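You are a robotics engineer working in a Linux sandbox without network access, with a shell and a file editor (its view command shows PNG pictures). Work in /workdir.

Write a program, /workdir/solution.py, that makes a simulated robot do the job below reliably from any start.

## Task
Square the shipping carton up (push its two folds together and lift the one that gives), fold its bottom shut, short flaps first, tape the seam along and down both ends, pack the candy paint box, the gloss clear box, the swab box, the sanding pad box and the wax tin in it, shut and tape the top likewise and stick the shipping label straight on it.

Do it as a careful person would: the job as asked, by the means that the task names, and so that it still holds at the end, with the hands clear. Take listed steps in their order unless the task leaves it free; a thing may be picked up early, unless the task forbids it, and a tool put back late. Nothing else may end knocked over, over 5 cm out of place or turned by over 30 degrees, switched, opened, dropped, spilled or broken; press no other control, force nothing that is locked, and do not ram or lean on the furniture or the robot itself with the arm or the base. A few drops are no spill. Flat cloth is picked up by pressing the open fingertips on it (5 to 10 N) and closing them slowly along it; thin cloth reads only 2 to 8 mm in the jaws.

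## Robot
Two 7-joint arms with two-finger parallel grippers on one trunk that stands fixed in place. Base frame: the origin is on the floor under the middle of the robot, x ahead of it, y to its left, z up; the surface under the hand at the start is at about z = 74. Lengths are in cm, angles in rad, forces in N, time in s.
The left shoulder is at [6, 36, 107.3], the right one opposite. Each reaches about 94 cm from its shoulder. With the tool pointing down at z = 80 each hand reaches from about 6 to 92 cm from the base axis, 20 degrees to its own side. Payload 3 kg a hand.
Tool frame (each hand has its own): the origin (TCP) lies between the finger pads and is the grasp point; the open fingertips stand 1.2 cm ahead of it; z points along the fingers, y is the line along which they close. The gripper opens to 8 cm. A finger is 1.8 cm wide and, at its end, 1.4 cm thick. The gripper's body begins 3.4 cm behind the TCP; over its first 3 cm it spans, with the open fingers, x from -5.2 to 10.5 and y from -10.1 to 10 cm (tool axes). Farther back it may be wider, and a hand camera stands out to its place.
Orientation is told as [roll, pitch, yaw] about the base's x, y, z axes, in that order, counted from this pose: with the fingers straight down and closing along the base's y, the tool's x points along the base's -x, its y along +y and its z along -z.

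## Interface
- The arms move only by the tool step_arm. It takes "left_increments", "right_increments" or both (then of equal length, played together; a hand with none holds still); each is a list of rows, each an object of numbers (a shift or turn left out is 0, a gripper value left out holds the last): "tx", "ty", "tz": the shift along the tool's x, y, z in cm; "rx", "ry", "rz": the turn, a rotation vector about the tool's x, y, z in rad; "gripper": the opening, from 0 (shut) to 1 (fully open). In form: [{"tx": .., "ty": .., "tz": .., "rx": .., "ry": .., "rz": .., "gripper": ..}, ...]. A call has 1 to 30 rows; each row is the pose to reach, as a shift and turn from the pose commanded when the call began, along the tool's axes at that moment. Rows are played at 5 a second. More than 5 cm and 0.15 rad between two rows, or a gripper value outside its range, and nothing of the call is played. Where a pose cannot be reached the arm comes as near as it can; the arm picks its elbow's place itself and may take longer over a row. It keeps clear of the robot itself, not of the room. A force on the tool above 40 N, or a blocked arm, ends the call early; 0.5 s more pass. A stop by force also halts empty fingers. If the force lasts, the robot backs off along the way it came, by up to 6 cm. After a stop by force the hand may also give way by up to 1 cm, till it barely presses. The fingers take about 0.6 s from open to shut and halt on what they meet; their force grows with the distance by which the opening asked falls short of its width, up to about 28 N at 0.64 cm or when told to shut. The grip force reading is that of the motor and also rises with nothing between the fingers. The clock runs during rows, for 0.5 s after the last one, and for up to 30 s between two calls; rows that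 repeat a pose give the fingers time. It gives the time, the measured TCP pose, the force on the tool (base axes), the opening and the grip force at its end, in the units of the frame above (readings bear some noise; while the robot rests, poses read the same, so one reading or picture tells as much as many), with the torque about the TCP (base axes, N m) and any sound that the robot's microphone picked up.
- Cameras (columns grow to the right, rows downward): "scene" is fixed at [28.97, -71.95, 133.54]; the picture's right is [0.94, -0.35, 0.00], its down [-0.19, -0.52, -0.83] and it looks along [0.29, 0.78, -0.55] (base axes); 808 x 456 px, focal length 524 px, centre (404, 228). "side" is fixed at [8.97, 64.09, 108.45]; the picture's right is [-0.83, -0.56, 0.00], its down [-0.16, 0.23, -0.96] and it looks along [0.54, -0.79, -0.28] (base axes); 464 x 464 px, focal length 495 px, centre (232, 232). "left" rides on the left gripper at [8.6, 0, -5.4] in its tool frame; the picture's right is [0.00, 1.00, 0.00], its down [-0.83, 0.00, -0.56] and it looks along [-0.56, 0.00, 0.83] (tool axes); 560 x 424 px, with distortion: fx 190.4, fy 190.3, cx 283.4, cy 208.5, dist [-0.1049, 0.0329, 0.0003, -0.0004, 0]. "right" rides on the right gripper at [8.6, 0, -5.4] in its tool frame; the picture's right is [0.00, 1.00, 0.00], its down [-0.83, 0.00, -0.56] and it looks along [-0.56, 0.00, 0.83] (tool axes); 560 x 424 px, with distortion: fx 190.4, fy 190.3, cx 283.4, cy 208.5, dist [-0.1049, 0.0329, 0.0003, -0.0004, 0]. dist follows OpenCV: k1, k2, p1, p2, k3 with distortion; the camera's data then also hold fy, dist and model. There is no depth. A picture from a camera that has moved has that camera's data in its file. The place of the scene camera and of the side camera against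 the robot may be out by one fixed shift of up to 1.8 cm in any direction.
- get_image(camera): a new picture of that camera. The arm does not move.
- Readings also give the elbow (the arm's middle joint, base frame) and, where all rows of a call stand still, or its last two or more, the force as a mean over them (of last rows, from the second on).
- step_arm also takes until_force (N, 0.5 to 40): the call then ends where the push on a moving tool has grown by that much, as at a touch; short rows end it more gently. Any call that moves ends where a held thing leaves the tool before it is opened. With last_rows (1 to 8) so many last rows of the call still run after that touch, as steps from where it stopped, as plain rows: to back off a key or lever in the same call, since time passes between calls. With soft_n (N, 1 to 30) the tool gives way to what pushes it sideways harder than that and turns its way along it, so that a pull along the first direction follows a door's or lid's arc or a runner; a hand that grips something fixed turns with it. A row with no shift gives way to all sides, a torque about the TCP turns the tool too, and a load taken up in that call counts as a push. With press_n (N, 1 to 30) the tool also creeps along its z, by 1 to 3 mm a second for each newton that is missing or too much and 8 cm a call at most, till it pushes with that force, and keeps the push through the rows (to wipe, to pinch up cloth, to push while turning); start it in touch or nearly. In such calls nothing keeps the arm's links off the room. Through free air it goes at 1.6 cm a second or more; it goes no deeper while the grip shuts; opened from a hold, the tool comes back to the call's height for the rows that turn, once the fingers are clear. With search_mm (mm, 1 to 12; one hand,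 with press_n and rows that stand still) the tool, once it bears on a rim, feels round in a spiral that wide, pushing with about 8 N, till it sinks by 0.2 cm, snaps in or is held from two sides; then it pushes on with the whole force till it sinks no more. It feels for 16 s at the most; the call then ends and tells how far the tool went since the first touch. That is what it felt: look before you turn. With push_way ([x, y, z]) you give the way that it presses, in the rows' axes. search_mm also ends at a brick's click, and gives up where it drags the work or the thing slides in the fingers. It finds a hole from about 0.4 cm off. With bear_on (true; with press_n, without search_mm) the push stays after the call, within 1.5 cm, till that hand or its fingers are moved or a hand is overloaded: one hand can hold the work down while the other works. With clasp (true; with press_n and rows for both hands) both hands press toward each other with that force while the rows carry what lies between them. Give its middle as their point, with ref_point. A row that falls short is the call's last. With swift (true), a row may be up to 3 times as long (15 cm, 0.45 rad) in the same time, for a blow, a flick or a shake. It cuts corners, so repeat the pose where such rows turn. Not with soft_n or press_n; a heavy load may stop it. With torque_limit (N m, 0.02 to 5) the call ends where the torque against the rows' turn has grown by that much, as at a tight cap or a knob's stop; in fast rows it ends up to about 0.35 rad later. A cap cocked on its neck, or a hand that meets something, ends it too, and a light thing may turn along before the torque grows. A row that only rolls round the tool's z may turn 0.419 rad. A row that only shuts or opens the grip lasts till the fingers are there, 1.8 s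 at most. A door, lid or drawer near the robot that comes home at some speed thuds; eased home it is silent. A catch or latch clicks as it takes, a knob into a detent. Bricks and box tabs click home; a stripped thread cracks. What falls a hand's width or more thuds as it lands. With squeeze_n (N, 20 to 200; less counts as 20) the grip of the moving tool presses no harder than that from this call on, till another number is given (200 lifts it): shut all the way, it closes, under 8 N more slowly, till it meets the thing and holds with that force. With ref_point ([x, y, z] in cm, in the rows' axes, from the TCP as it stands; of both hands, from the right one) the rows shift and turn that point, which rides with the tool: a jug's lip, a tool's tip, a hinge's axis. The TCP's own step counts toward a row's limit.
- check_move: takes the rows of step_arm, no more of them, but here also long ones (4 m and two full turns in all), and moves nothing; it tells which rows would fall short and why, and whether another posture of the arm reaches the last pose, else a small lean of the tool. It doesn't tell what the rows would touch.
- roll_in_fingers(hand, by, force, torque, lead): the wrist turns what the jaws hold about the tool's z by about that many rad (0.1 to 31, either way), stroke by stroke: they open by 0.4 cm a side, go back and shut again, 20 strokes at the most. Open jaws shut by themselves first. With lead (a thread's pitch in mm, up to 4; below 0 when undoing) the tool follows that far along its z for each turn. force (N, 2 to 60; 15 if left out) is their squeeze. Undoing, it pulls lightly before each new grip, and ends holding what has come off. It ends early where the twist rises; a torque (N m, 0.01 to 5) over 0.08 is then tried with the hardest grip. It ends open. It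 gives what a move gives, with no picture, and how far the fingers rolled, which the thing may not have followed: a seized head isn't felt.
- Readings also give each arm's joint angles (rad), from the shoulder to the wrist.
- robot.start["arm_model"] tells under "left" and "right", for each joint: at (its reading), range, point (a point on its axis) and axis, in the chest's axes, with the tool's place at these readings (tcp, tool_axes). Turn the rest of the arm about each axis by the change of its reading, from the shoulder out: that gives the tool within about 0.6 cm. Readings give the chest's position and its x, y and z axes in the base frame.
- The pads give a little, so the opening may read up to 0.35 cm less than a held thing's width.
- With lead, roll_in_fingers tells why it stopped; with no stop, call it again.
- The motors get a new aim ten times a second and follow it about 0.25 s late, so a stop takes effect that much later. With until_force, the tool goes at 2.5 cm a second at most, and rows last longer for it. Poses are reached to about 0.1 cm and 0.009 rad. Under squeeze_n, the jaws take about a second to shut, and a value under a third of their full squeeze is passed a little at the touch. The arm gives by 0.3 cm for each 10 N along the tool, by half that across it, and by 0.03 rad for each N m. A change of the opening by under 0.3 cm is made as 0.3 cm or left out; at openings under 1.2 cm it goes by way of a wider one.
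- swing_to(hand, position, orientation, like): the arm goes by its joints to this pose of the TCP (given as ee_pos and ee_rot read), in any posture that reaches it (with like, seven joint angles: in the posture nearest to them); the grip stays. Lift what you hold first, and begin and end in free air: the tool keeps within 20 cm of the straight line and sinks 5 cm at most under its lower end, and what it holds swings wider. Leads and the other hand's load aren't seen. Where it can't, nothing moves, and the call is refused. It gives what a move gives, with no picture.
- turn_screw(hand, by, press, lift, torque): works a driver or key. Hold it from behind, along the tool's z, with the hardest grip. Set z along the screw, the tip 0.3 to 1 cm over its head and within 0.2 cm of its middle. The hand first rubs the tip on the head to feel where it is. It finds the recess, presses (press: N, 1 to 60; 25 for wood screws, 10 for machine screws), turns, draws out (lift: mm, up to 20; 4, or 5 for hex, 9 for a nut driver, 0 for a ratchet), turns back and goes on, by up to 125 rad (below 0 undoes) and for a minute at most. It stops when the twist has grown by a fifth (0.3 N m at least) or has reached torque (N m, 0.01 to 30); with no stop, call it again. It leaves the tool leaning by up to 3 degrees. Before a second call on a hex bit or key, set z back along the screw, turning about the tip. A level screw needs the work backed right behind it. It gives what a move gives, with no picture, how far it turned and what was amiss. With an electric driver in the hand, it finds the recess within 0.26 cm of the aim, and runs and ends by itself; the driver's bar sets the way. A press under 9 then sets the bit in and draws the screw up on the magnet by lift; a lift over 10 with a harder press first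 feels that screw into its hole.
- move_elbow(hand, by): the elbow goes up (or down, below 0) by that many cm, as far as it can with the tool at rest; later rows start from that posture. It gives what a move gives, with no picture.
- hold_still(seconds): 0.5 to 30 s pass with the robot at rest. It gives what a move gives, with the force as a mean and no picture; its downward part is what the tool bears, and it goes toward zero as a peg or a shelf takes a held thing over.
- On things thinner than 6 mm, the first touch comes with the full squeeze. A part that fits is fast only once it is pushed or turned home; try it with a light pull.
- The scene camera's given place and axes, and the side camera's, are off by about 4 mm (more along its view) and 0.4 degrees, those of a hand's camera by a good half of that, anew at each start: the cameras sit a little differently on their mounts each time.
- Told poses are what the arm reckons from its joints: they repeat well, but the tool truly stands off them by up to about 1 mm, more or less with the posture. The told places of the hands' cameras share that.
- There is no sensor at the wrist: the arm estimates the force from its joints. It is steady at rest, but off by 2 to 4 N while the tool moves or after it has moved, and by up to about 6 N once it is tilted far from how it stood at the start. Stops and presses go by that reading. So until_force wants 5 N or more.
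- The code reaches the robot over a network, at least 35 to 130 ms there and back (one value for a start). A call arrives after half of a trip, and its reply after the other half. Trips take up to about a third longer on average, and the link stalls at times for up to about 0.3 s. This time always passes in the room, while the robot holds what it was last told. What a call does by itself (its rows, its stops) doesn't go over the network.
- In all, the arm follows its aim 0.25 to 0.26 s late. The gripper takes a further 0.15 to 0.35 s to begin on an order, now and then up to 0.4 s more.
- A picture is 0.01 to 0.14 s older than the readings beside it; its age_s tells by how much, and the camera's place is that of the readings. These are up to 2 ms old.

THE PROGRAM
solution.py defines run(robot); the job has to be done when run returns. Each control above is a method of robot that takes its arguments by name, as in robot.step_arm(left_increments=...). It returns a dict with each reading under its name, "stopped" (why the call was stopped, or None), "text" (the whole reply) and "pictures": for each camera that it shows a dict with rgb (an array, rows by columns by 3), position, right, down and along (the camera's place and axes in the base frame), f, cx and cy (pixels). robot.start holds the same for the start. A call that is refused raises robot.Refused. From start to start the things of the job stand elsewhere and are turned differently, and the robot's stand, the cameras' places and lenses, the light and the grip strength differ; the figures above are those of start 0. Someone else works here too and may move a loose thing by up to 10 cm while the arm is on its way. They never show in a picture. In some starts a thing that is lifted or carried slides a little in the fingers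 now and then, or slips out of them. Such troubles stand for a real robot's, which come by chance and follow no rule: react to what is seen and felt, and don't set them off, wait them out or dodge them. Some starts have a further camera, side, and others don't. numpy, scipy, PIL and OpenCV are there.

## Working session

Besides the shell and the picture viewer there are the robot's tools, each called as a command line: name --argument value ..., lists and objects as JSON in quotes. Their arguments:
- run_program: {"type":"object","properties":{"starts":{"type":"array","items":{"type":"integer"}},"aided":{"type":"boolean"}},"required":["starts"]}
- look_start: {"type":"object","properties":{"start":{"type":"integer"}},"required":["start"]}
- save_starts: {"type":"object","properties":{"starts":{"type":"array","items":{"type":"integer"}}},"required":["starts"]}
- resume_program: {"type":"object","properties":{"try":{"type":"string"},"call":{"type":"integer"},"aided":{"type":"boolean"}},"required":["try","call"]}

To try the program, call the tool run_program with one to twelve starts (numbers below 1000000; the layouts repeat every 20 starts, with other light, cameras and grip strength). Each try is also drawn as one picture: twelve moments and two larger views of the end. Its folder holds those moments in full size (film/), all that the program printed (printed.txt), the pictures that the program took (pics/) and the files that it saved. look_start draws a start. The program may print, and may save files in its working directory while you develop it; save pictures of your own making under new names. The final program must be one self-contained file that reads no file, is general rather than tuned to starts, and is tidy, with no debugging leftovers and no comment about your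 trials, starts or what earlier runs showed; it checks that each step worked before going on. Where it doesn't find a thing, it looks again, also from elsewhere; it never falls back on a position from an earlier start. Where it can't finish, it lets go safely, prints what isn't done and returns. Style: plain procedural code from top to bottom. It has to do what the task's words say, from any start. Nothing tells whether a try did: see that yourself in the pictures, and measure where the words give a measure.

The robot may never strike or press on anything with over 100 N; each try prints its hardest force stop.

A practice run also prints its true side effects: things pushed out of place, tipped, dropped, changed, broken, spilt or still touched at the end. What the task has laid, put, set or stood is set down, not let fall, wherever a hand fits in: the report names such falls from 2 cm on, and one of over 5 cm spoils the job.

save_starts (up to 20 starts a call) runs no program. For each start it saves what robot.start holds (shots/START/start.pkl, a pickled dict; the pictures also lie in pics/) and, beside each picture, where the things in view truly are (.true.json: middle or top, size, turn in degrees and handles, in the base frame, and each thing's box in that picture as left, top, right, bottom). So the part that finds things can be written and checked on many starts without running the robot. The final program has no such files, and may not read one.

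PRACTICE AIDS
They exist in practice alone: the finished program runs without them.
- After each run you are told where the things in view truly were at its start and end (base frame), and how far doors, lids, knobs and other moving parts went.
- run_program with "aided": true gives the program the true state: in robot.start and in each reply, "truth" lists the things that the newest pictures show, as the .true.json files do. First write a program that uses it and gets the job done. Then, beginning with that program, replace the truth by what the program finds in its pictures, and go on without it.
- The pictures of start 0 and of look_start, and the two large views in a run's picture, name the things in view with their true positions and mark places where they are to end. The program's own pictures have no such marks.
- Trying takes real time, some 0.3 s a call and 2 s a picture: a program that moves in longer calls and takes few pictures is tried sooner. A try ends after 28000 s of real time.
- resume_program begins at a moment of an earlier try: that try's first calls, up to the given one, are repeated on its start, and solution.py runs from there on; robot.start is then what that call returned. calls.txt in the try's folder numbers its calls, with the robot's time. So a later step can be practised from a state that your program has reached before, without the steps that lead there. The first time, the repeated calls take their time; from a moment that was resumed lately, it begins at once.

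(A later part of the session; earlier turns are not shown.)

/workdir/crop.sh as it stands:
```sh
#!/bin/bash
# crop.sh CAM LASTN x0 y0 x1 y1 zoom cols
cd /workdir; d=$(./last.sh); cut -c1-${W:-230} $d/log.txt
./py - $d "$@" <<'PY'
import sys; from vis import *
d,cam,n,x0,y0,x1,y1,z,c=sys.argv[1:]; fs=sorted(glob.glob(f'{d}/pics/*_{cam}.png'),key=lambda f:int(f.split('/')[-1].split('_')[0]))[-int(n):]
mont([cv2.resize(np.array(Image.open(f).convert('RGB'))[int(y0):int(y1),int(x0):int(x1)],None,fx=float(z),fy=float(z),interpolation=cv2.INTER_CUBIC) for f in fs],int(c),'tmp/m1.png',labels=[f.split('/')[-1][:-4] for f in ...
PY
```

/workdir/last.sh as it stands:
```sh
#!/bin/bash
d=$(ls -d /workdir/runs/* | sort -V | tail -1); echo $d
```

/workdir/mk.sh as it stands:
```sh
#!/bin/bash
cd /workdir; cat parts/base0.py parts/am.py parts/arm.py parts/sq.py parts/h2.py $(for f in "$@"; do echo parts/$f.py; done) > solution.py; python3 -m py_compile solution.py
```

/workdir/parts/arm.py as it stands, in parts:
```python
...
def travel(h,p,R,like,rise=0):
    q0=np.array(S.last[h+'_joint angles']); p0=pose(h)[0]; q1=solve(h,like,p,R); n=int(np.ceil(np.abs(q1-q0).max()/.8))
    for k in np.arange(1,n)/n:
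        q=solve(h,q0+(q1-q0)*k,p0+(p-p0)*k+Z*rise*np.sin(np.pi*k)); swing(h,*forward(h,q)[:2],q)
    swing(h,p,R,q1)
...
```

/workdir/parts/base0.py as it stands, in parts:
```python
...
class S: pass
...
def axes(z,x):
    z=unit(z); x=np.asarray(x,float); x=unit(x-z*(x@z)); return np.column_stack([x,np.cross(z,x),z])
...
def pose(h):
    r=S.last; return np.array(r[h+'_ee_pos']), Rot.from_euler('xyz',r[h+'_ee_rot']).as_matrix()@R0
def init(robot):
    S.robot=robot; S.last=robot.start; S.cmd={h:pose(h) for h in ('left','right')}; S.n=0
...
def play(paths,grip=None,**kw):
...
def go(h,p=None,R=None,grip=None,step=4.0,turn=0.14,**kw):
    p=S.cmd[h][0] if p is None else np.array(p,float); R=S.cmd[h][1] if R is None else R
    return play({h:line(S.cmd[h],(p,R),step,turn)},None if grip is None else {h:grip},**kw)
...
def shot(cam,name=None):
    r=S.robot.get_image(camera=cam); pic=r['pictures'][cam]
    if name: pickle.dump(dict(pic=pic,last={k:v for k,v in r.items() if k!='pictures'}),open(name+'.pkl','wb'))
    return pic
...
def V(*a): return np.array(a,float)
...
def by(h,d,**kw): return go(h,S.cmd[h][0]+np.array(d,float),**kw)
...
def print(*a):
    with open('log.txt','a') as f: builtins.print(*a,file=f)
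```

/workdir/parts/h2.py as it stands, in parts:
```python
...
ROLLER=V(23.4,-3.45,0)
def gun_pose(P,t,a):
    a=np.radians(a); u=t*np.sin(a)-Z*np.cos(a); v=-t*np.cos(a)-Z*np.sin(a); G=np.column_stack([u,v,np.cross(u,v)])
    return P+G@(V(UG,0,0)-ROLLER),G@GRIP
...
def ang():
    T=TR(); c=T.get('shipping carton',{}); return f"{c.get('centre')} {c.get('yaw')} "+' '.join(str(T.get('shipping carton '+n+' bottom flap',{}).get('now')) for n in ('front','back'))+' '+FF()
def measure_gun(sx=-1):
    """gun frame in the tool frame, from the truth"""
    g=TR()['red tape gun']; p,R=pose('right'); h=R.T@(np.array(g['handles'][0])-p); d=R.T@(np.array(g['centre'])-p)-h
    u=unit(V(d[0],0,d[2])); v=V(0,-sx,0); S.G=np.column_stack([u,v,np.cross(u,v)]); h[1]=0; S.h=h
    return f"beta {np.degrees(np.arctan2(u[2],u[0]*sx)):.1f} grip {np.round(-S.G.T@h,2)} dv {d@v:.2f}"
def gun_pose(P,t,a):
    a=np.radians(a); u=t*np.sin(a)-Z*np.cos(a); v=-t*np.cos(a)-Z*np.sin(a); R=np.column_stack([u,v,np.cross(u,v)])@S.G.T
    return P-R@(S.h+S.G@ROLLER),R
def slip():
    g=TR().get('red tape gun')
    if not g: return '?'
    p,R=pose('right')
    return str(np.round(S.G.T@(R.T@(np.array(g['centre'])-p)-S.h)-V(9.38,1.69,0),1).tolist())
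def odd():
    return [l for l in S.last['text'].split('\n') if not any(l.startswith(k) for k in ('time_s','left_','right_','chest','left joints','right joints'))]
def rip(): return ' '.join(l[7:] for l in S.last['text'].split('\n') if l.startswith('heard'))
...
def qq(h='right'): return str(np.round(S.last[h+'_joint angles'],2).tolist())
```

View /workdir/tmp/m1.png

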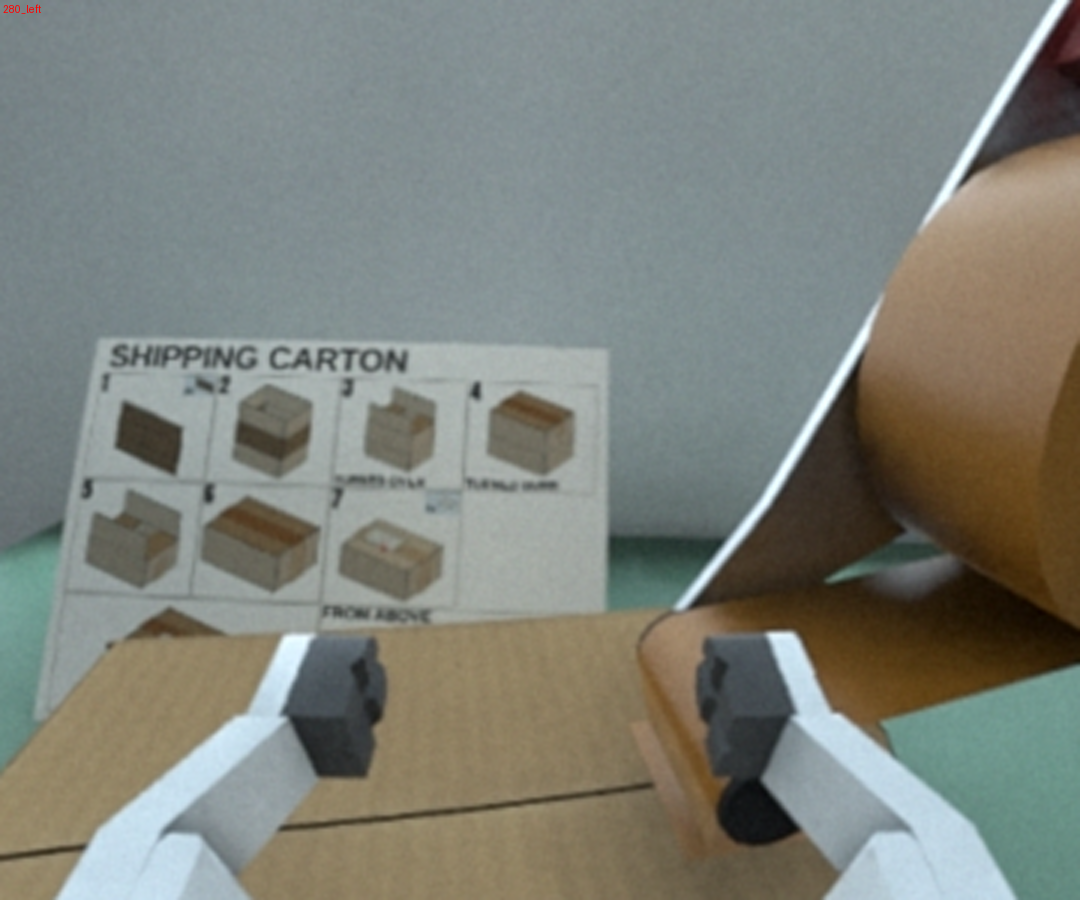

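```bash
cd /workdir; sed -n '183,200p' runs/030*/calls.txt | cut -c1-120; cat kin.py; cat tmp/k5.py | head -40; cat tmp/k6.py | head -50
```

```text
183 331.5 s step_arm
184 332.3 s step_arm
185 333.4 s step_arm
186 333.5 s get_image
187 334.3 s step_arm
188 335.3 s step_arm
189 336.1 s step_arm
190 336.8 s step_arm
191 337.6 s step_arm
192 338.4 s step_arm
193 339.5 s step_arm
194 340.9 s step_arm
195 342.5 s step_arm
196 344.3 s step_arm
197 346.0 s step_arm
198 348.4 s step_arm
199 351.4 s step_arm
200 352.6 s step_arm
import numpy as np, pickle
from scipy.spatial.transform import Rotation as Rot
AM=pickle.load(open('/workdir/shots/0/start.pkl','rb'))['arm_model']
CH=np.array([0,0,107.31])
def rm(a,t):
    K=np.array([[0,-a[2],a[1]],[a[2],0,-a[0]],[-a[1],a[0],0]]); return np.eye(3)+np.sin(t)*K+(1-np.cos(t))*K@K
M={h:dict(at=np.array(m['at']),rng=np.array(m['range']),pt=np.array(m['point']),ax=np.array(m['axis'])/np.linalg.norm(m['axis'],axis=1)[:,None],tcp=np.array(m['tcp']),T=Rot.from_matrix(np.array(m['tool_axes']).T).as_matrix()) for h,m in AM.items()}
def fk(h,q):
    m=M[h]; R=np.eye(3); t=CH.copy(); P=[];A=[]
    for i in range(7):
        P.append(R@m['pt'][i]+t); A.append(R@m['ax'][i])
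        r=rm(m['ax'][i],q[i]-m['at'][i]); t=t+R@(m['pt'][i]-r@m['pt'][i]); R=R@r
    return R@m['tcp']+t,R@m['T'],np.array(P),np.array(A)
def ik(h,p,R,q,it=60,null=0.03):
    m=M[h]; q=np.array(q,float); lo,hi=m['rng'].T; mid=(lo+hi)/2
    for k in range(it):
        a,B,P,A=fk(h,q); e=np.r_[(p-a)/30,Rot.from_matrix(R@B.T).as_rotvec()]
        if k>3 and np.linalg.norm(e)<1e-4: break
        J=np.vstack([np.cross(A,a-P).T/30,A.T]); Jp=J.T@np.linalg.inv(J@J.T+1e-3*np.eye(6))
        d=Jp@e
        if k<3: x=(q-mid)/(hi-mid); d+=(np.eye(7)-Jp@J)@(-null*x**5*8)
        d*=min(1,.3/(np.abs(d).max()+1e-9)); q=np.clip(q+d,lo,hi)
    a,B,P,A=fk(h,q)
    return q,float(np.linalg.norm(p-a)+30*np.linalg.norm(Rot.from_matrix(R@B.T).as_rotvec()))
def margin(h,q):
    lo,hi=M[h]['rng'].T; d=np.minimum(q-lo,hi-q); return round(float(d.min()),2),int(d.argmin())+1
def follow(h,path,q,null=0.03):
    out=[]
    for p,R in path:
        q,e=ik(h,p,R,q,null=null); out.append((q,e))
    return out
def postures(h,p,R,n=40,seed=0):
    rng=np.random.default_rng(seed); lo,hi=M[h]['rng'].T; out=[]
    for k in range(n):
        q=lo+(hi-lo)*rng.random(7); q[0]*=.5;q[1]*=.6; q[2]*=.5
        for _ in range(8): q,e=ik(h,p,R,q,it=25,null=.3)
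        if e<.05 and not any(np.abs(q-o).max()<.4 for o in out): out.append(q)
    return out

def _s1(a,u,v):
    u=u-a*(a@u); v=v-a*(a@v); return np.arctan2(a@np.cross(u,v),u@v)
def _s2(a,b,u,v):
    """rot(a,t1) rot(b,t2) u = v"""
    d=a@b; al=(d*(b@u)-a@v)/(d*d-1); be=(d*(a@v)-b@u)/(d*d-1); c=np.cross(a,b)
    g=(u@u-al*al-be*be-2*al*be*d)/(c@c)
    if g<0: return []
    return [(_s1(a,z,v),_s1(b,u,z)) for z in (al*a+be*b+s*np.sqrt(g)*c for s in (1,-1))]
def aik(h,p,R,q7):
    m=M[h]; ax=m['ax']; pt=m['pt']; S_=pt[0]; W=pt[5]; lo,hi=m['rng'].T
    RG=R@m['T'].T; tG=p-CH-RG@m['tcp']
    r7=rm(ax[6],q7-m['at'][6]); t7=pt[6]-r7@pt[6]
    RG2=RG@r7.T; tG2=tG-RG2@t7
    d=np.linalg.norm(RG2@W+tG2-S_)
    a=ax[3]; u=W-pt[3]; v=S_-pt[3]; up=u-a*(a@u); vp=v-a*(a@v); d2=d*d-(a@(u-v))**2
    c=(up@up+vp@vp-d2)/(2*np.linalg.norm(up)*np.linalg.norm(vp)); out=[]
    if abs(c)>1: return out
    for t4 in (_s1(a,up,vp)+s*np.arccos(c) for s in (1,-1)):
        t4=(t4+m['at'][3]+np.pi/2)%(2*np.pi)-np.pi/2-m['at'][3]
        if not lo[3]<t4+m['at'][3]<hi[3]: continue
        r4=rm(a,t4); s4=r4.T@(S_-pt[3])+pt[3]; sg=RG2.T@(S_-tG2)
        for t5,t6 in _s2(ax[4],ax[5],sg-W,s4-W):
            R3=RG2@(r4@rm(ax[4],t5)@rm(ax[5],t6)).T
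            for t1,t2 in _s2(ax[0],ax[1],ax[2],R3@ax[2]):
                r=(rm(ax[0],t1)@rm(ax[1],t2)).T@R3; e=np.cross(ax[2],[.3,.9,.1]); t3=_s1(ax[2],e,r@e)
                q=np.array([t1,t2,t3,t4,t5,t6,0])+m['at']; q[6]=q7
                q=(q-(lo+hi)/2+np.pi)%(2*np.pi)-np.pi+(lo+hi)/2
                if np.all(q>lo)&np.all(q<hi): out.append(q)
    return out
def manifold(h,p,R,dq=.1):
    return np.array([q for q7 in np.arange(-3.6,2.06,dq) for q in aik(h,p,R,q7)]).reshape(-1,7)
def score(h,Q):
    lo,hi=M[h]['rng'].T
    return np.minimum(Q-lo,hi-Q).min(1)
def best_path(h,path,dq=.12,jump=.75,ok=None):
    prev=None; back=[]; Ms=[]
    for i,(p,R) in enumerate(path):
        Q=manifold(h,p,R,dq)
        if ok is not None and len(Q): Q=Q[[ok(q) for q in Q]]
        if not len(Q): return -1-i,None
        s=score(h,Q); Ms.append(Q)
        if prev is None: val=s; cost=np.zeros(len(Q))
        else:
            D=np.abs(Q[:,None]-prev[None]).max(2); V_=np.where(D<jump,val[None],-9); C_=cost[None]+D**2
            j=(V_-1e-3*C_).argmax(1); k=np.arange(len(Q)); val=np.minimum(s,V_[k,j]); cost=C_[k,j]; back.append(j)
            if val.max()<-1: return -1-i,None
        prev=Q
    j=(val-1e-3*cost).argmax(); best=val[j]; out=[Ms[-1][j]]
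    for B,Q in zip(back[::-1],Ms[-2::-1]): j=B[j]; out.append(Q[j])
    return best,np.array(out[::-1])
def caps(h,q):
    p,R,P,A=fk(h,q); x,y,z=R.T; sh=P[1]; el=P[3]; wr=P[5]; j7=p-21*z
    return [(sh-[0,0,30],sh,8),(sh,el,7),(el,wr,6.5),(wr,j7,5.5),(j7,p-10*z,4.5),(p-7*z-7*y,p-7*z+7*y,3.6),(p-6.5*z-3*x,p-6.5*z+8*x,3),(p-3*z,p,2.5)]
def segd(a,b,c,d):
    t=np.linspace(0,1,12)[:,None]; P=a+(b-a)*t; e=d-c; s=np.clip((P-c)@e/(e@e+1e-9),0,1)[:,None]
    return np.linalg.norm(P-c-s*e,axis=1).min()
def gap(ql,qr):
    return min((segd(a,b,c,d)-r-s,i,j) for i,(a,b,r) in enumerate(caps('left',ql)) for j,(c,d,s) in enumerate(caps('right',qr)))
import sys; sys.path.insert(0,'tmp'); from k1 import *
np.set_printoptions(precision=2,suppress=True,linewidth=200)
def fine(pts,C,psi,beta,ds=.5,da=2.8):
    t=np.array([np.cos(np.radians(psi)),np.sin(np.radians(psi)),0]); out=[]; idx=[]
    for A,B in zip(pts,pts[1:]):
        A,B=np.array(A,float),np.array(B,float); n=max(1,int(np.ceil(max(np.linalg.norm((B-A)[:2])/ds,abs(B[2]-A[2])/da))))
        for k in range(1,n+1):
            s,z,a=A+(B-A)*k/n; out.append(gp(np.array(C)+t*s+Z*z,t,a,beta,1,5.0))
        idx.append(len(out)-1)
    return out,idx
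def dls(h,p,R,q,W=np.ones(7),null=0,it=8):
    m=M[h]; lo,hi=m['rng'].T; mid=(lo+hi)/2; q=np.array(q,float)
    for k in range(it):
        a,B,P,A=fk(h,q); e=np.r_[(p-a)/100,Rot.from_matrix(R@B.T).as_rotvec()]
        if k and np.linalg.norm(e)<1e-4: break
        J=np.vstack([np.cross(A,a-P).T/100,A.T]); Jp=(J*W).T@np.linalg.inv((J*W)@J.T+1e-6*np.eye(6)); d=Jp@e
        if k==0 and null: x=(q-mid)/(hi-mid); d+=(np.eye(7)-Jp@J)@(-null*x)
        q=np.clip(q+d*min(1,.3/np.abs(d).max()),lo,hi)
    return q,np.linalg.norm(e)
if __name__=='__main__':
    pts=[(-13.25,-3.5,52),(-13.25,-2,52),(-13.25,-.6,52),(-13.1,.2,46),(-12.7,.75,38),(-12,1.0,30),(-9,1.0,20),(-5,1.0,10),(-1,1.0,2),(4,1,-12)]
    P,idx=fine(pts,(53,-12,92.9),105,35.7)
    for null in (0,.02,.1):
        q=np.array([-1.81,1.35,1.35,2.52,-0.76,0.1,0.12]); print(null)
        for i,(p,R) in enumerate(P):
            q,e=dls('right',p,R,q,null=null)
            if i in idx: print(q,round(e,3))
import sys; sys.path.insert(0,'tmp'); from k5 import *
def pts(a0): return [(-13.25,-3.5,a0),(-13.25,-.6,a0),(-12,1.0,a0-12),(-1,1.0,5),(12,1,-40),(13.3,-.8,-70),(13.3,-5.5,-70),(13.3,-5.5,-35)]
def track(h,P,q):
    Q=[]; 
    for p,R in P:
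        q2,e=dls(h,p,R,q)
        if e>.004: return -1,Q
        q=q2; Q.append(q)
    Q=np.array(Q); return score(h,Q).min(),Q
def f(arg):
    x,y,psi,z,a0=arg; P,idx=fine(pts(a0),(x,y,z),psi,35,1.2,4)
    M_=manifold('right',*P[0],.15); M_=M_[(score('right',M_)>.1)&(M_[:,1]>0)]
    r=[(track('right',P,q)[0],q) for q in M_]; r.sort(key=lambda x:-x[0])
    if not r or r[0][0]<0: return f'{arg} none'
    Q=track('right',P,r[0][1])[1]; lo,hi=M['right']['rng'].T; D=np.minimum(Q-lo,hi-Q)
    return f'{arg} m {r[0][0]:.2f} n {sum(x[0]>.12 for x in r)} q0 {r[0][1]} jm {D.min(0)} maxstep {np.abs(np.diff(Q,axis=0)).max():.2f}'
if __name__=='__main__':
    A=[(x,y,psi,z,50) for psi in (90,100,110,120) for x,y in ((50,-12),(54,-12),(52,-18)) for z in (92.9,84.5)]
    with Pool(2) as p:
        for o in p.map(f,A): print(o)
```

```bash
cd /workdir; cat > parts/t6.py <<'EOF'
def run(robot):
    init(robot); shot('right'); C=V(51.1,-10.0,92.9); l=V(-0.17238033,0.98503047,0); b=np.cross(l,Z)
    print(measure_gun(1))
    def G(s,z,a): return gun_pose(C+l*s+Z*z,l,a)
    def where():
        p,R=pose('right'); d=p+R@(S.h+S.G@ROLLER)-C; return np.round([d@l,d@b,d[2]],2).tolist()
    def run_(pts,step=.5):
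        for s,z,a in pts:
            ok=go('right',*G(s,z,a),step=step,turn=.06); print(round(s,2),z,a,where(),rip(),'|',ang(),slip(),qq())
            if not ok: raise SystemExit
    run_([(-13.1,.3,38),(-12.7,.8,28),(-12,.95,18),(-8,.9,15),(-3,.9,12)],1)
    by('left',(0,0,1.5),step=.5); by('left',(0,3,8)); print('left off',ang()); go('left',V(62,42,112))
    run_([(2,.9,-5),(7,.9,-25),(11.8,.9,-45),(12.7,.9,-52),(13.6,.3,-60),(13.7,-.8,-72)],1)
    shot('scene')
    RL=axes(-Z-.5*b,b); tip=C+l*9+b*6
    travel('left',tip+Z*3+b*12+l*6-RL[:,2]*1.2,RL,[0.06,0.61,0.59,1.63,0,1.32,-2.35]); print(qq('left'),ang()); shot('scene')
    go('left',tip+Z*2-RL[:,2]*1.2,grip=0); print(qq('left'),ang())
    for h in (.8,.4,.1,-.1):
        go('left',tip+Z*h-RL[:,2]*1.2,step=1); print(h,ang())
    shot('scene')
    run_([(13.4,-.8,-72),(13.2,-.8,-72),(13.2,-3,-72),(13.2,-5.5,-72)])
    shot('scene')
EOF
./mk.sh t6
```

```text
(no output)
```

resume_program --try "030_start15" --call 194 --aided true

```text
start 15: the program ran to its end; ended at 381 s after 29 calls; force stops 0; side effects: pk carton back bottom is still touched; pk gun is still touched; picture: runs/034_start15/film.png
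truly, at the start (base frame, cm): shipping carton middle [48.1, -6.5, 74.2], turned -90.0 degrees; candy paint box middle [40.6, 25.0, 76.7], turned 0.0 degrees; shipping carton inside top [43.6, -6.5, 82.8], turned -90.0 degrees; gloss clear box middle [56.6, 25.0, 76.7], turned 0.0 degrees; swab box middle [39.1, 15.0, 75.9], turned 0.0 degrees; sanding pad box middle [50.4, 15.0, 76.3], turned 0.0 degrees; wax tin middle [60.8, 15.0, 76.1], turned -90.0 degrees; shipping label middle [69.0, -28.0, 81.5], turned -90.0 degrees; shipping carton back top flap middle [57.5, -23.5, 75.2], turned to 0.0 degrees (shut 90.0, open 0.0); shipping carton right top flap middle [57.1, -27.0, 74.5], turned to -0.0 degrees (shut 90.0, open 0.0); shipping carton back wall middle [48.1, -23.5, 75.2], turned to 178.0 degrees (shut 90.0, open 0.0); shipping carton right wall middle [48.1, -27.0, 74.5], turned to 2.0 degrees (shut 90.0, open 0.0); label feeder middle [71.6, -28.0, 77.7], turned -90.0 degrees; shipping carton back bottom flap middle [38.7, -23.5, 75.2], turned to 0.0 degrees (shut 90.0, open 0.0); red tape gun middle [50.6, -46.0, 76.9], turned 5.0 degrees; shipping carton right bottom flap middle [39.1, -27.0, 74.5], turned to -0.0 degrees (shut 90.0, open 0.0)
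truly, at the end (base frame, cm): shipping carton middle [42.6, -11.5, 87.6], turned -80.0 degrees; candy paint box middle [40.6, 25.0, 76.7], turned 0.0 degrees; shipping carton inside top [51.1, -10.0, 92.1], turned -80.0 degrees; gloss clear box middle [56.6, 25.0, 76.7], turned 0.0 degrees; swab box middle [39.1, 15.0, 75.9], turned 0.0 degrees; sanding pad box middle [50.6, 20.2, 76.3], turned -8.0 degrees; wax tin middle [60.8, 15.0, 76.1], turned -90.0 degrees; shipping label middle [69.0, -28.0, 81.5], turned -90.0 degrees; shipping carton left bottom flap middle [49.7, -2.3, 92.3], turned to 89.9 degrees (shut 90.0, open 0.0); red tape gun middle [46.4, 14.8, 97.5], turned -80.0 degrees; shipping carton back bottom flap middle [55.4, -9.3, 92.7], turned to 90.1 degrees (shut 90.0, open 0.0); shipping carton left wall middle [49.0, 2.0, 87.6], turned to 89.9 degrees (shut 90.0, open 0.0); shipping carton back wall middle [59.7, -8.5, 87.6], turned to 90.1 degrees (shut 90.0, open 0.0); shipping carton front bottom flap middle [46.8, -10.8, 92.7], turned to 90.1 degrees (shut 90.0, open 0.0); shipping carton left top flap middle [49.0, 2.0, 78.6], turned to -0.0 degrees (shut 90.0, open 0.0); shipping carton right bottom flap middle [52.5, -17.8, 92.3], turned to 89.9 degrees (shut 90.0, open 0.0)
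truly, parts that move: shipping carton back top flap turns from 90 (shut) to 0 (open) degrees: 0 at the start, 0 to 1.3 on the way, 1.3 at the end; shipping carton right top flap turns from 90 (shut) to 0 (open) degrees: -0 at the start, -0 to -0 on the way, -0 at the end; shipping carton back wall turns from 90 (shut) to 0 (open) degrees: 178 at the start, 90 to 178 on the way, 90.1 at the end; shipping carton right wall turns from 90 (shut) to 0 (open) degrees: 2 at the start, 2 to 90 on the way, 89.9 at the end; shipping carton back bottom flap turns from 90 (shut) to 0 (open) degrees: 0 at the start, 0 to 90.2 on the way, 90.1 at the end; shipping carton right bottom flap turns from 90 (shut) to 0 (open) degrees: -0 at the start, -0 to 89.9 on the way, 89.9 at the end; shipping carton front bottom flap turns from 90 (shut) to 0 (open) degrees: 47.6 at the start, 47 to 90.2 on the way, 90.1 at the end; shipping carton left bottom flap turns from 90 (shut) to 0 (open) degrees: 87.3 at the start, 87.1 to 89.9 on the way, 89.9 at the end
```

```bash
cd /workdir; ./crop.sh scene 4 200 0 700 330 1.3 2
```

```text
beta 36.0 grip [4.99 0.   1.09] dv 1.79
-13.1 0.3 38 [-12.81, 0.01, 0.7] rip | [42.6, -11.5, 87.6] -80.0 90.2 90.1 L[-1.3, 1.6, 9.6] R[1.6, -1.4, -1.3] [-0.0, 0.0, 0.0] [-1.86, 0.8, 1.48, 2.47, -1.97, -0.23, 1.57]
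-12.7 0.8 28 [-12.4, -0.11, 1.14]  | [42.6, -11.5, 87.6] -80.0 90.2 90.1 L[-1.9, 1.1, 10.1] R[0.6, -0.4, -3.5] [-0.0, -0.0, 0.0] [-2.0, 0.66, 1.71, 2.51, -1.93, -0.18, 1.6]
-12 0.95 18 [-11.62, -0.07, 1.34]  | [42.5, -11.5, 87.6] -80.0 90.2 90.2 L[-2.8, 0.0, 8.4] R[1.0, -0.1, -2.3] [0.0, 0.1, -0.0] [-2.18, 0.53, 2.01, 2.52, -1.96, -0.13, 1.69]
-8 0.9 15 [-7.61, -0.07, 1.3] rip | [42.5, -11.5, 87.6] -80.0 90.2 90.2 L[-1.8, -0.9, 7.4] R[1.1, 0.0, -2.8] [-0.0, 0.0, -0.0] [-2.17, 0.58, 2.15, 2.59, -1.87, 0.04, 1.65]
-3 0.9 12 [-2.65, -0.2, 1.32] rip | [42.5, -11.5, 87.6] -80.0 90.2 90.2 L[-2.5, -1.8, 7.9] R[0.7, -1.0, -3.1] [0.0, 0.0, 0.1] [-2.06, 0.61, 2.24, 2.61, -1.79, 0.22, 1.66]
left off [42.5, -11.5, 87.6] -80.0 90.2 90.2 L[-1.3, -1.3, -1.0] R[-0.9, -1.3, -3.3]
2 0.9 -5 [2.2, -0.19, 1.5] snap, rip | [42.5, -11.5, 87.6] -80.0 90.2 90.2 L[-1.4, -0.3, 1.5] R[1.9, -0.3, -2.8] [-0.0, 0.1, -0.0] [-1.91, 0.5, 2.5, 2.54, -1.56, 0.59, 1.53]
7 0.9 -25 [7.25, -0.32, 1.58]  | [42.5, -11.5, 87.6] -80.0 90.2 90.2 L[-0.9, -0.2, 0.2] R[-0.2, -0.8, -1.9] [-0.0, 0.0, -0.0] [-1.52, 0.23, 2.47, 2.31, -1.4, 0.96, 1.39]
11.8 0.9 -45 [12.08, -0.24, 1.6] snap | [42.5, -11.5, 87.6] -80.0 90.2 90.2 L[-1.6, 0.7, -0.5] R[1.7, -1.1, -2.6] [-0.0, 0.0, -0.0] [-1.39, -0.21, 2.48, 2.0, -1.18, 1.12, 1.17]
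12.7 0.9 -52 [12.96, -0.2, 1.63]  | [42.5, -11.5, 87.6] -80.0 90.2 90.2 L[-2.4, -0.1, -0.1] R[2.3, -0.6, -1.5] [-0.0, 0.1, 0.0] [-1.31, -0.37, 2.4, 1.9, -1.09, 1.14, 1.07]
13.6 0.3 -60 [13.88, -0.28, 0.97]  | [42.5, -11.5, 87.6] -80.0 90.2 90.2 L[-1.5, 0.3, -0.4] R[2.4, -0.7, -1.6] [0.0, 0.0, 0.1] [-1.32, -0.52, 2.42, 1.79, -1.04, 1.19, 0.97]
13.7 -0.8 -72 [13.98, -0.23, -0.14]  | [42.5, -11.5, 87.6] -80.0 90.2 90.2 L[-1.6, 0.0, 0.0] R[1.7, 0.5, -1.9] [0.0, 0.1, 0.1] [-1.31, -0.74, 2.41, 1.66, -0.98, 1.25, 0.85]
[0.04, 0.82, 0.5, 1.17, -0.09, 1.61, -2.48] [42.5, -11.5, 87.6] -80.0 None 90.2 L[-1.0, 0.1, 1.3] R[1.4, 1.8, -1.2]
[0.06, 0.61, 0.59, 1.58, -0.0, 1.37, -2.35] [42.5, -11.5, 87.6] -80.0 90.2 90.2 L[-1.8, -0.4, -0.4] R[1.1, -0.8, -2.2]
0.8 [42.5, -11.5, 87.6] -80.0 90.2 90.2 L[-0.2, -0.6, 0.8] R[1.0, -0.8, -2.1]
0.4 [42.5, -11.5, 87.6] -80.0 90.1 90.2 L[0.1, 0.1, 0.8] R[1.1, -0.9, -2.3]
0.1 [42.5, -11.5, 87.6] -80.0 90.1 90.2 L[-0.8, 1.4, 7.1] R[1.1, -0.8, -2.2]
-0.1 [42.6, -11.5, 87.6] -80.0 90.1 90.2 L[-1.5, 3.5, 11.9] R[1.1, -0.7, -2.2]
13.4 -0.8 -72 [13.7, -0.23, -0.04]  | [42.6, -11.5, 87.6] -80.0 90.1 90.1 L[0.8, 0.6, 10.4] R[0.8, 0.0, -1.4] [-0.1, 0.0, -0.0] [-1.31, -0.73, 2.4, 1.68, -0.99, 1.25, 0.85]
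13.2 -0.8 -72 [13.55, -0.24, -0.07]  | [42.6, -11.5, 87.6] -80.0 90.1 90.1 L[0.1, 0.8, 10.6] R[0.3, 0.7, -1.2] [-0.0, 0.1, 0.0] [-1.31, -0.72, 2.4, 1.68, -0.99, 1.24, 0.85]
13.2 -3 -72 [13.68, -0.28, -2.39] rip | [42.6, -11.5, 87.6] -80.0 90.1 90.1 L[0.0, 0.3, 10.9] R[0.2, 2.2, -1.4] [-0.0, 0.0, -0.0] [-1.31, -0.76, 2.41, 1.68, -0.97, 1.23, 0.88]
13.2 -5.5 -72 [13.68, -0.25, -4.85]  | [42.6, -11.5, 87.6] -80.0 90.1 90.1 L[0.3, 0.6, 10.5] R[0.2, 3.5, -1.5] [-0.0, -0.0, 0.0] [-1.32, -0.81, 2.41, 1.67, -0.95, 1.2, 0.91]
```

View /workdir/tmp/m1.png

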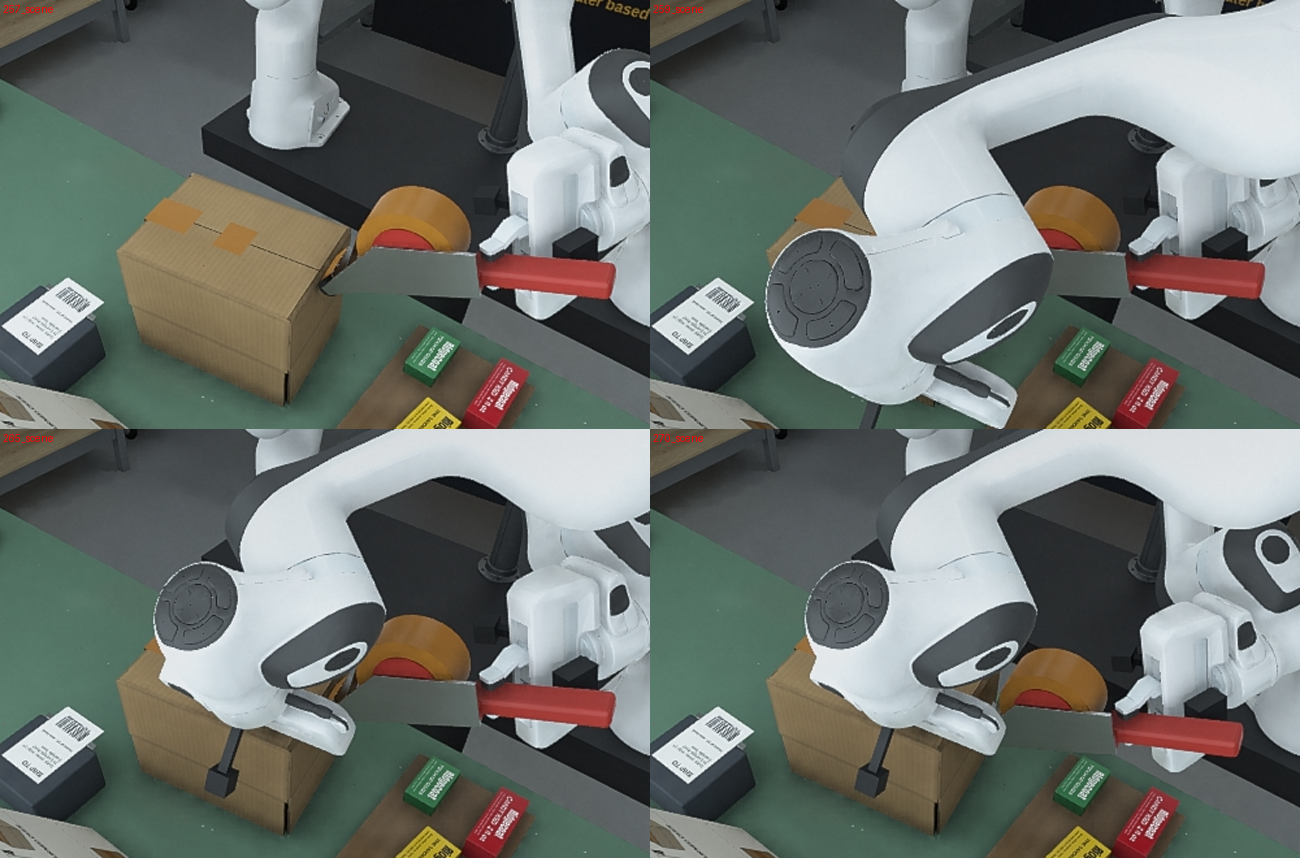

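```bash
cd /workdir; cat > parts/t6.py <<'EOF'
def run(robot):
    init(robot); shot('right'); C=V(51.1,-10.0,92.9); l=V(-0.17238033,0.98503047,0); b=np.cross(l,Z)
    print(measure_gun(1))
    def G(s,z,a): return gun_pose(C+l*s+Z*z,l,a)
    def where():
        p,R=pose('right'); d=p+R@(S.h+S.G@ROLLER)-C; return np.round([d@l,d@b,d[2]],2)
    def path(pts,step=.7):
        P=[]
        for A,B in zip(pts,pts[1:]):
            A,B=V(*A),V(*B); n=max(1,int(np.ceil(max(np.linalg.norm((B-A)[:2])/step,abs(B[2]-A[2])/3.5))))
            P+=[G(*(A+(B-A)*k/n)) for k in range(1,n+1)]
        return P
    def rep(tag): print(tag,where().tolist(),rip(),'|',ang(),slip(),qq(),[x for x in odd() if 'heard' not in x][:3])
    def press(pts,way,n,hold=5):
        S.cmd['right']=G(*pts[0])
        play({'right':[G(*pts[0])]*hold+path(pts)},press_n=n,push_way=list(map(float,S.cmd['right'][1].T@way))); rep(pts[-1])
    def free(s,z,a,**kw):
        go('right',*G(s,z,a),step=1,turn=.1); S.cmd['right']=pose('right'); go('right',*G(s,z,a)); rep((s,z,a))
    free(-13.8,-3.5,45)
    press([(-13.8,-3.5,45),(-13.8,-3.4,45)],l,6,8)
    press([(-13.8,-3.4,45),(-13.8,-.4,45)],l,6,1)
    free(-14.6,0,45); free(-13.4,1.8,30); free(-11.4,1.6,17)
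    press([(-11.4,1.6,17),(-11.3,1.6,17)],-Z,8,8)
    press([(-11.3,1.6,17),(-7,1.6,15)],-Z,8,1)
    press([(-7,1.6,15),(-3,1.6,12)],-Z,8,1)
    by('left',(0,0,1.5),step=.5); by('left',(0,3,8)); print('left off',ang()); go('left',V(62,42,112))
    press([(-3,1.6,12),(2,1.6,-5)],-Z,8,1)
    press([(2,1.6,-5),(7,1.6,-25)],-Z,8,1)
    press([(7,1.6,-25),(11.3,1.6,-45)],-Z,8,1)
    free(11.5,2.6,-45); free(14,1.6,-60); free(13.9,-.5,-72)
    shot('scene')
    RL=axes(-Z-.5*b,b); tip=C+l*9+b*6
    travel('left',tip+Z*3+b*12+l*6-RL[:,2]*1.2,RL,[0.06,0.61,0.59,1.63,0,1.32,-2.35]); print(qq('left'),ang())
    go('left',tip+Z*2-RL[:,2]*1.2,grip=0); print(qq('left'),ang())
    for h in (.8,-.25):
        go('left',tip+Z*h-RL[:,2]*1.2,step=.5); print(h,ang())
    press([(13.9,-.5,-72),(13.9,-.6,-72)],-l,6,8)
    press([(13.9,-.6,-72),(13.9,-5.5,-72)],-l,6,1)
    shot('scene')
    free(14.8,-5.5,-72)
    for a in (-60,-50,-42,-36): free(14.3,-5.5,a)
    shot('scene')
EOF
./mk.sh t6
```

```text
(no output)
```

resume_program --try "030_start15" --call 187 --aided true

```text
start 15: the program ran to its end; ended at 395 s after 45 calls; force stops 0; side effects: pk carton back bottom is still touched; pk gun is still touched; picture: runs/035_start15/film.png
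truly, at the start (base frame, cm): shipping carton middle [48.1, -6.5, 74.2], turned -90.0 degrees; candy paint box middle [40.6, 25.0, 76.7], turned 0.0 degrees; shipping carton inside top [43.6, -6.5, 82.8], turned -90.0 degrees; gloss clear box middle [56.6, 25.0, 76.7], turned 0.0 degrees; swab box middle [39.1, 15.0, 75.9], turned 0.0 degrees; sanding pad box middle [50.4, 15.0, 76.3], turned 0.0 degrees; wax tin middle [60.8, 15.0, 76.1], turned -90.0 degrees; shipping label middle [69.0, -28.0, 81.5], turned -90.0 degrees; shipping carton back top flap middle [57.5, -23.5, 75.2], turned to 0.0 degrees (shut 90.0, open 0.0); shipping carton right top flap middle [57.1, -27.0, 74.5], turned to -0.0 degrees (shut 90.0, open 0.0); shipping carton back wall middle [48.1, -23.5, 75.2], turned to 178.0 degrees (shut 90.0, open 0.0); shipping carton right wall middle [48.1, -27.0, 74.5], turned to 2.0 degrees (shut 90.0, open 0.0); label feeder middle [71.6, -28.0, 77.7], turned -90.0 degrees; shipping carton back bottom flap middle [38.7, -23.5, 75.2], turned to 0.0 degrees (shut 90.0, open 0.0); red tape gun middle [50.6, -46.0, 76.9], turned 5.0 degrees; shipping carton right bottom flap middle [39.1, -27.0, 74.5], turned to -0.0 degrees (shut 90.0, open 0.0)
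truly, at the end (base frame, cm): shipping carton middle [42.8, -11.9, 87.6], turned -79.0 degrees; candy paint box middle [40.6, 25.0, 76.7], turned 0.0 degrees; shipping carton inside top [51.3, -10.4, 92.1], turned -79.0 degrees; gloss clear box middle [56.6, 25.0, 76.7], turned 0.0 degrees; swab box middle [39.1, 15.0, 75.9], turned 0.0 degrees; sanding pad box middle [50.6, 20.2, 76.3], turned -8.0 degrees; wax tin middle [60.8, 15.0, 76.1], turned -90.0 degrees; shipping label middle [69.0, -28.0, 81.5], turned -90.0 degrees; shipping carton left bottom flap middle [49.8, -2.6, 92.3], turned to 90.0 degrees (shut 90.0, open 0.0); red tape gun middle [47.9, 8.1, 101.8], turned -80.0 degrees; shipping carton back bottom flap middle [55.6, -9.6, 92.7], turned to 90.3 degrees (shut 90.0, open 0.0); shipping carton left wall middle [49.1, 1.6, 87.6], turned to 89.8 degrees (shut 90.0, open 0.0); shipping carton back wall middle [59.8, -8.8, 87.6], turned to 90.2 degrees (shut 90.0, open 0.0); shipping carton front bottom flap middle [47.0, -11.2, 92.7], turned to 90.2 degrees (shut 90.0, open 0.0); shipping carton left top flap middle [49.1, 1.6, 78.6], turned to -0.0 degrees (shut 90.0, open 0.0); shipping carton right bottom flap middle [52.7, -18.1, 92.3], turned to 90.0 degrees (shut 90.0, open 0.0)
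truly, parts that move: shipping carton back top flap turns from 90 (shut) to 0 (open) degrees: 0 at the start, 0 to 1 on the way, 0.8 at the end; shipping carton right top flap turns from 90 (shut) to 0 (open) degrees: -0 at the start, -0 to -0 on the way, -0 at the end; shipping carton back wall turns from 90 (shut) to 0 (open) degrees: 178 at the start, 90 to 178 on the way, 90.2 at the end; shipping carton right wall turns from 90 (shut) to 0 (open) degrees: 2 at the start, 2 to 90 on the way, 89.8 at the end; shipping carton back bottom flap turns from 90 (shut) to 0 (open) degrees: 0 at the start, 0 to 90.3 on the way, 90.3 at the end; shipping carton right bottom flap turns from 90 (shut) to 0 (open) degrees: -0 at the start, -0 to 90 on the way, 90 at the end; shipping carton front bottom flap turns from 90 (shut) to 0 (open) degrees: 47.6 at the start, 47 to 90.3 on the way, 90.2 at the end; shipping carton left bottom flap turns from 90 (shut) to 0 (open) degrees: 87.3 at the start, 87.1 to 90 on the way, 90 at the end
```

```bash
cd /workdir; W=330 ./crop.sh scene 4 200 0 700 330 1.1 2
```

```text
beta 35.5 grip [5.01 0.   1.12] dv 1.73
(-13.8, -3.5, 45) [-13.85, -0.09, -3.57]  | [42.6, -11.5, 87.6] -80.0 90.1 90.0 L[-3.5, -0.1, 11.4] R[0.5, -0.2, -3.1] [0.0, 0.0, 0.0] [-1.77, 1.01, 1.28, 2.43, -2.03, -0.2, 1.48] []
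(-13.8, -3.4, 45) [-13.47, -0.06, -3.72] rip | [42.6, -11.5, 87.7] -80.0 90.1 90.1 L[-3.2, 1.0, 11.2] R[2.1, -5.7, -2.1] [-0.1, 0.1, -0.0] [-1.79, 1.04, 1.3, 2.45, -2.04, -0.16, 1.47] []
(-13.8, -0.4, 45) [-13.36, -0.13, -0.79] rip | [42.6, -11.5, 87.7] -80.0 90.2 90.2 L[-3.4, 1.7, 10.7] R[0.5, -4.1, -4.9] [-0.1, 0.1, -0.0] [-1.8, 0.9, 1.35, 2.45, -1.96, -0.25, 1.52] []
(-14.6, 0, 45) [-14.64, 0.08, -0.01]  | [42.6, -11.5, 87.6] -80.0 90.3 90.2 L[-1.9, 2.9, 9.7] R[1.4, -0.1, -1.6] [0.0, 0.1, -0.0] [-1.8, 0.84, 1.32, 2.42, -1.95, -0.32, 1.53] []
(-13.4, 1.8, 30) [-13.42, -0.04, 1.82]  | [42.6, -11.6, 87.7] -80.0 90.3 90.2 L[-1.6, -1.0, 10.0] R[1.8, -0.3, -3.0] [0.0, -0.0, 0.1] [-2.02, 0.62, 1.7, 2.5, -1.89, -0.23, 1.56] []
(-11.4, 1.6, 17) [-11.45, -0.1, 1.61]  | [42.6, -11.7, 87.7] -80.0 90.3 90.2 L[-1.4, -1.5, 8.6] R[1.3, 0.9, -4.2] [-0.0, 0.0, -0.0] [-2.26, 0.52, 2.12, 2.56, -1.86, -0.1, 1.61] []
(-11.3, 1.6, 17) [-11.16, -0.06, 1.3] rip | [42.6, -11.7, 87.6] -80.0 90.3 90.2 L[-0.6, -2.3, 7.9] R[1.5, 0.3, 3.2] [0.1, 0.0, 0.0] [-2.18, 0.57, 2.05, 2.56, -1.91, -0.06, 1.63] []
(-7, 1.6, 15) [-6.79, -0.05, 1.29] rip | [42.6, -11.7, 87.6] -80.0 90.3 90.2 L[-2.2, -1.9, 9.5] R[2.2, -1.1, 5.0] [0.0, 0.0, 0.0] [-2.12, 0.61, 2.14, 2.59, -1.9, 0.1, 1.69] []
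(-3, 1.6, 12) [-2.77, 0.0, 1.26] rip | [42.6, -11.7, 87.6] -80.0 90.3 90.3 L[-1.4, -2.7, 8.3] R[2.4, -2.0, 7.0] [0.0, -0.0, 0.0] [-2.06, 0.61, 2.25, 2.61, -1.84, 0.23, 1.72] []
left off [42.6, -11.7, 87.6] -80.0 90.3 90.3 L[-1.6, -0.4, 0.1] R[1.0, -2.5, 7.4]
(2, 1.6, -5) [1.99, 0.1, 1.2] rip, rip | [42.6, -11.7, 87.6] -80.0 90.3 90.3 L[-0.9, -1.4, 0.4] R[2.8, -3.7, 19.2] [-0.0, 0.0, 0.0] [-1.91, 0.49, 2.51, 2.54, -1.6, 0.6, 1.57] []
(7, 1.6, -25) [6.42, 0.01, 1.1] rip | [42.6, -11.7, 87.6] -80.0 90.3 90.3 L[-1.7, 0.3, 0.0] R[0.1, -3.2, 11.2] [-0.0, 0.0, -0.1] [-1.7, 0.18, 2.62, 2.31, -1.39, 0.94, 1.39] []
(11.3, 1.6, -45) [10.91, -0.02, 1.1] rip | [42.6, -11.7, 87.6] -80.0 90.3 90.3 L[-2.0, 0.0, 1.1] R[1.2, -1.2, 4.2] [0.0, 0.0, 0.1] [-1.55, -0.2, 2.64, 2.01, -1.22, 1.14, 1.18] []
(11.5, 2.6, -45) [11.4, -0.06, 2.64]  | [42.6, -11.7, 87.6] -80.0 90.3 90.3 L[-3.1, -0.4, 1.5] R[2.4, -0.3, -3.2] [-0.0, 0.0, -0.0] [-1.47, -0.19, 2.56, 1.99, -1.2, 1.14, 1.14] []
(14, 1.6, -60) [13.81, -0.02, 1.67]  | [42.6, -11.7, 87.6] -80.0 90.3 90.3 L[-1.6, -0.6, 0.8] R[1.2, 0.8, -3.3] [-0.1, 0.1, -0.0] [-1.31, -0.55, 2.4, 1.76, -1.03, 1.2, 0.94] []
(13.9, -0.5, -72) [13.89, 0.01, -0.48]  | [42.6, -11.7, 87.6] -80.0 90.3 90.3 L[-2.0, -1.3, 0.2] R[1.9, -0.5, -1.9] [-0.0, -0.0, -0.0] [-1.33, -0.75, 2.42, 1.65, -0.99, 1.25, 0.84] []
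[0.04, 0.82, 0.5, 1.16, -0.09, 1.61, -2.48] [42.6, -11.7, 87.6] -80.0 None 90.3 L[-0.5, 1.2, 0.4] R[2.5, -0.1, -1.4]
[0.06, 0.61, 0.6, 1.59, -0.0, 1.37, -2.35] [42.6, -11.7, 87.6] -80.0 90.3 90.3 L[-1.8, -0.5, -0.5] R[1.5, -0.2, -1.9]
0.8 [42.6, -11.7, 87.6] -80.0 90.3 90.3 L[-2.4, -0.1, 1.7] R[1.4, -0.2, -1.8]
-0.25 [42.6, -11.7, 87.6] -80.0 90.3 90.3 L[-3.1, 1.8, 14.8] R[1.5, -0.2, -1.9]
(13.9, -0.6, -72) [13.3, -0.07, -0.72] rip | [42.7, -11.9, 87.6] -80.0 90.3 90.3 L[-1.6, -1.2, 13.2] R[0.3, 5.1, -1.5] [-0.1, 0.0, -0.0] [-1.31, -0.73, 2.41, 1.69, -1.0, 1.23, 0.86] []
(13.9, -5.5, -72) [13.19, -0.04, -5.67] rip | [42.7, -12.0, 87.6] -79.0 90.3 90.3 L[-1.3, -2.0, 13.0] R[0.8, 5.3, -0.2] [-0.1, -0.0, -0.0] [-1.32, -0.82, 2.41, 1.68, -0.96, 1.19, 0.92] []
(14.8, -5.5, -72) [14.79, -0.04, -5.48]  | [42.7, -12.0, 87.7] -79.0 90.3 90.3 L[-1.6, -1.7, 13.1] R[2.1, -1.0, -1.9] [-0.0, -0.0, -0.0] [-1.34, -0.87, 2.42, 1.6, -0.93, 1.22, 0.88] []
(14.3, -5.5, -60) [14.44, -0.02, -5.54]  | [42.7, -11.9, 87.7] -79.0 90.2 90.3 L[-1.0, -2.1, 12.7] R[2.1, 0.6, -2.4] [-0.0, 0.0, -0.0] [-1.31, -0.69, 2.38, 1.77, -0.96, 1.11, 1.03] []
(14.3, -5.5, -50) [14.33, -0.0, -5.49]  | [42.7, -11.9, 87.7] -79.0 90.2 90.3 L[-1.3, -1.6, 13.1] R[1.1, 0.0, -3.4] [-0.0, 0.0, 0.0] [-1.26, -0.55, 2.32, 1.9, -1.0, 1.0, 1.15] []
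(14.3, -5.5, -42) [14.39, -0.02, -5.49]  | [42.8, -11.9, 87.6] -79.0 90.2 90.3 L[-1.1, -1.3, 12.8] R[0.7, 0.4, -2.4] [-0.0, 0.0, 0.0] [-1.25, -0.42, 2.29, 1.99, -1.07, 0.94, 1.26] []
(14.3, -5.5, -36) [14.4, -0.05, -5.52]  | [42.8, -11.9, 87.6] -79.0 90.2 90.3 L[-1.3, -1.1, 13.0] R[1.3, -0.6, -2.4] [-0.1, -0.0, -0.0] [-1.23, -0.33, 2.24, 2.06, -1.12, 0.89, 1.34] []
```

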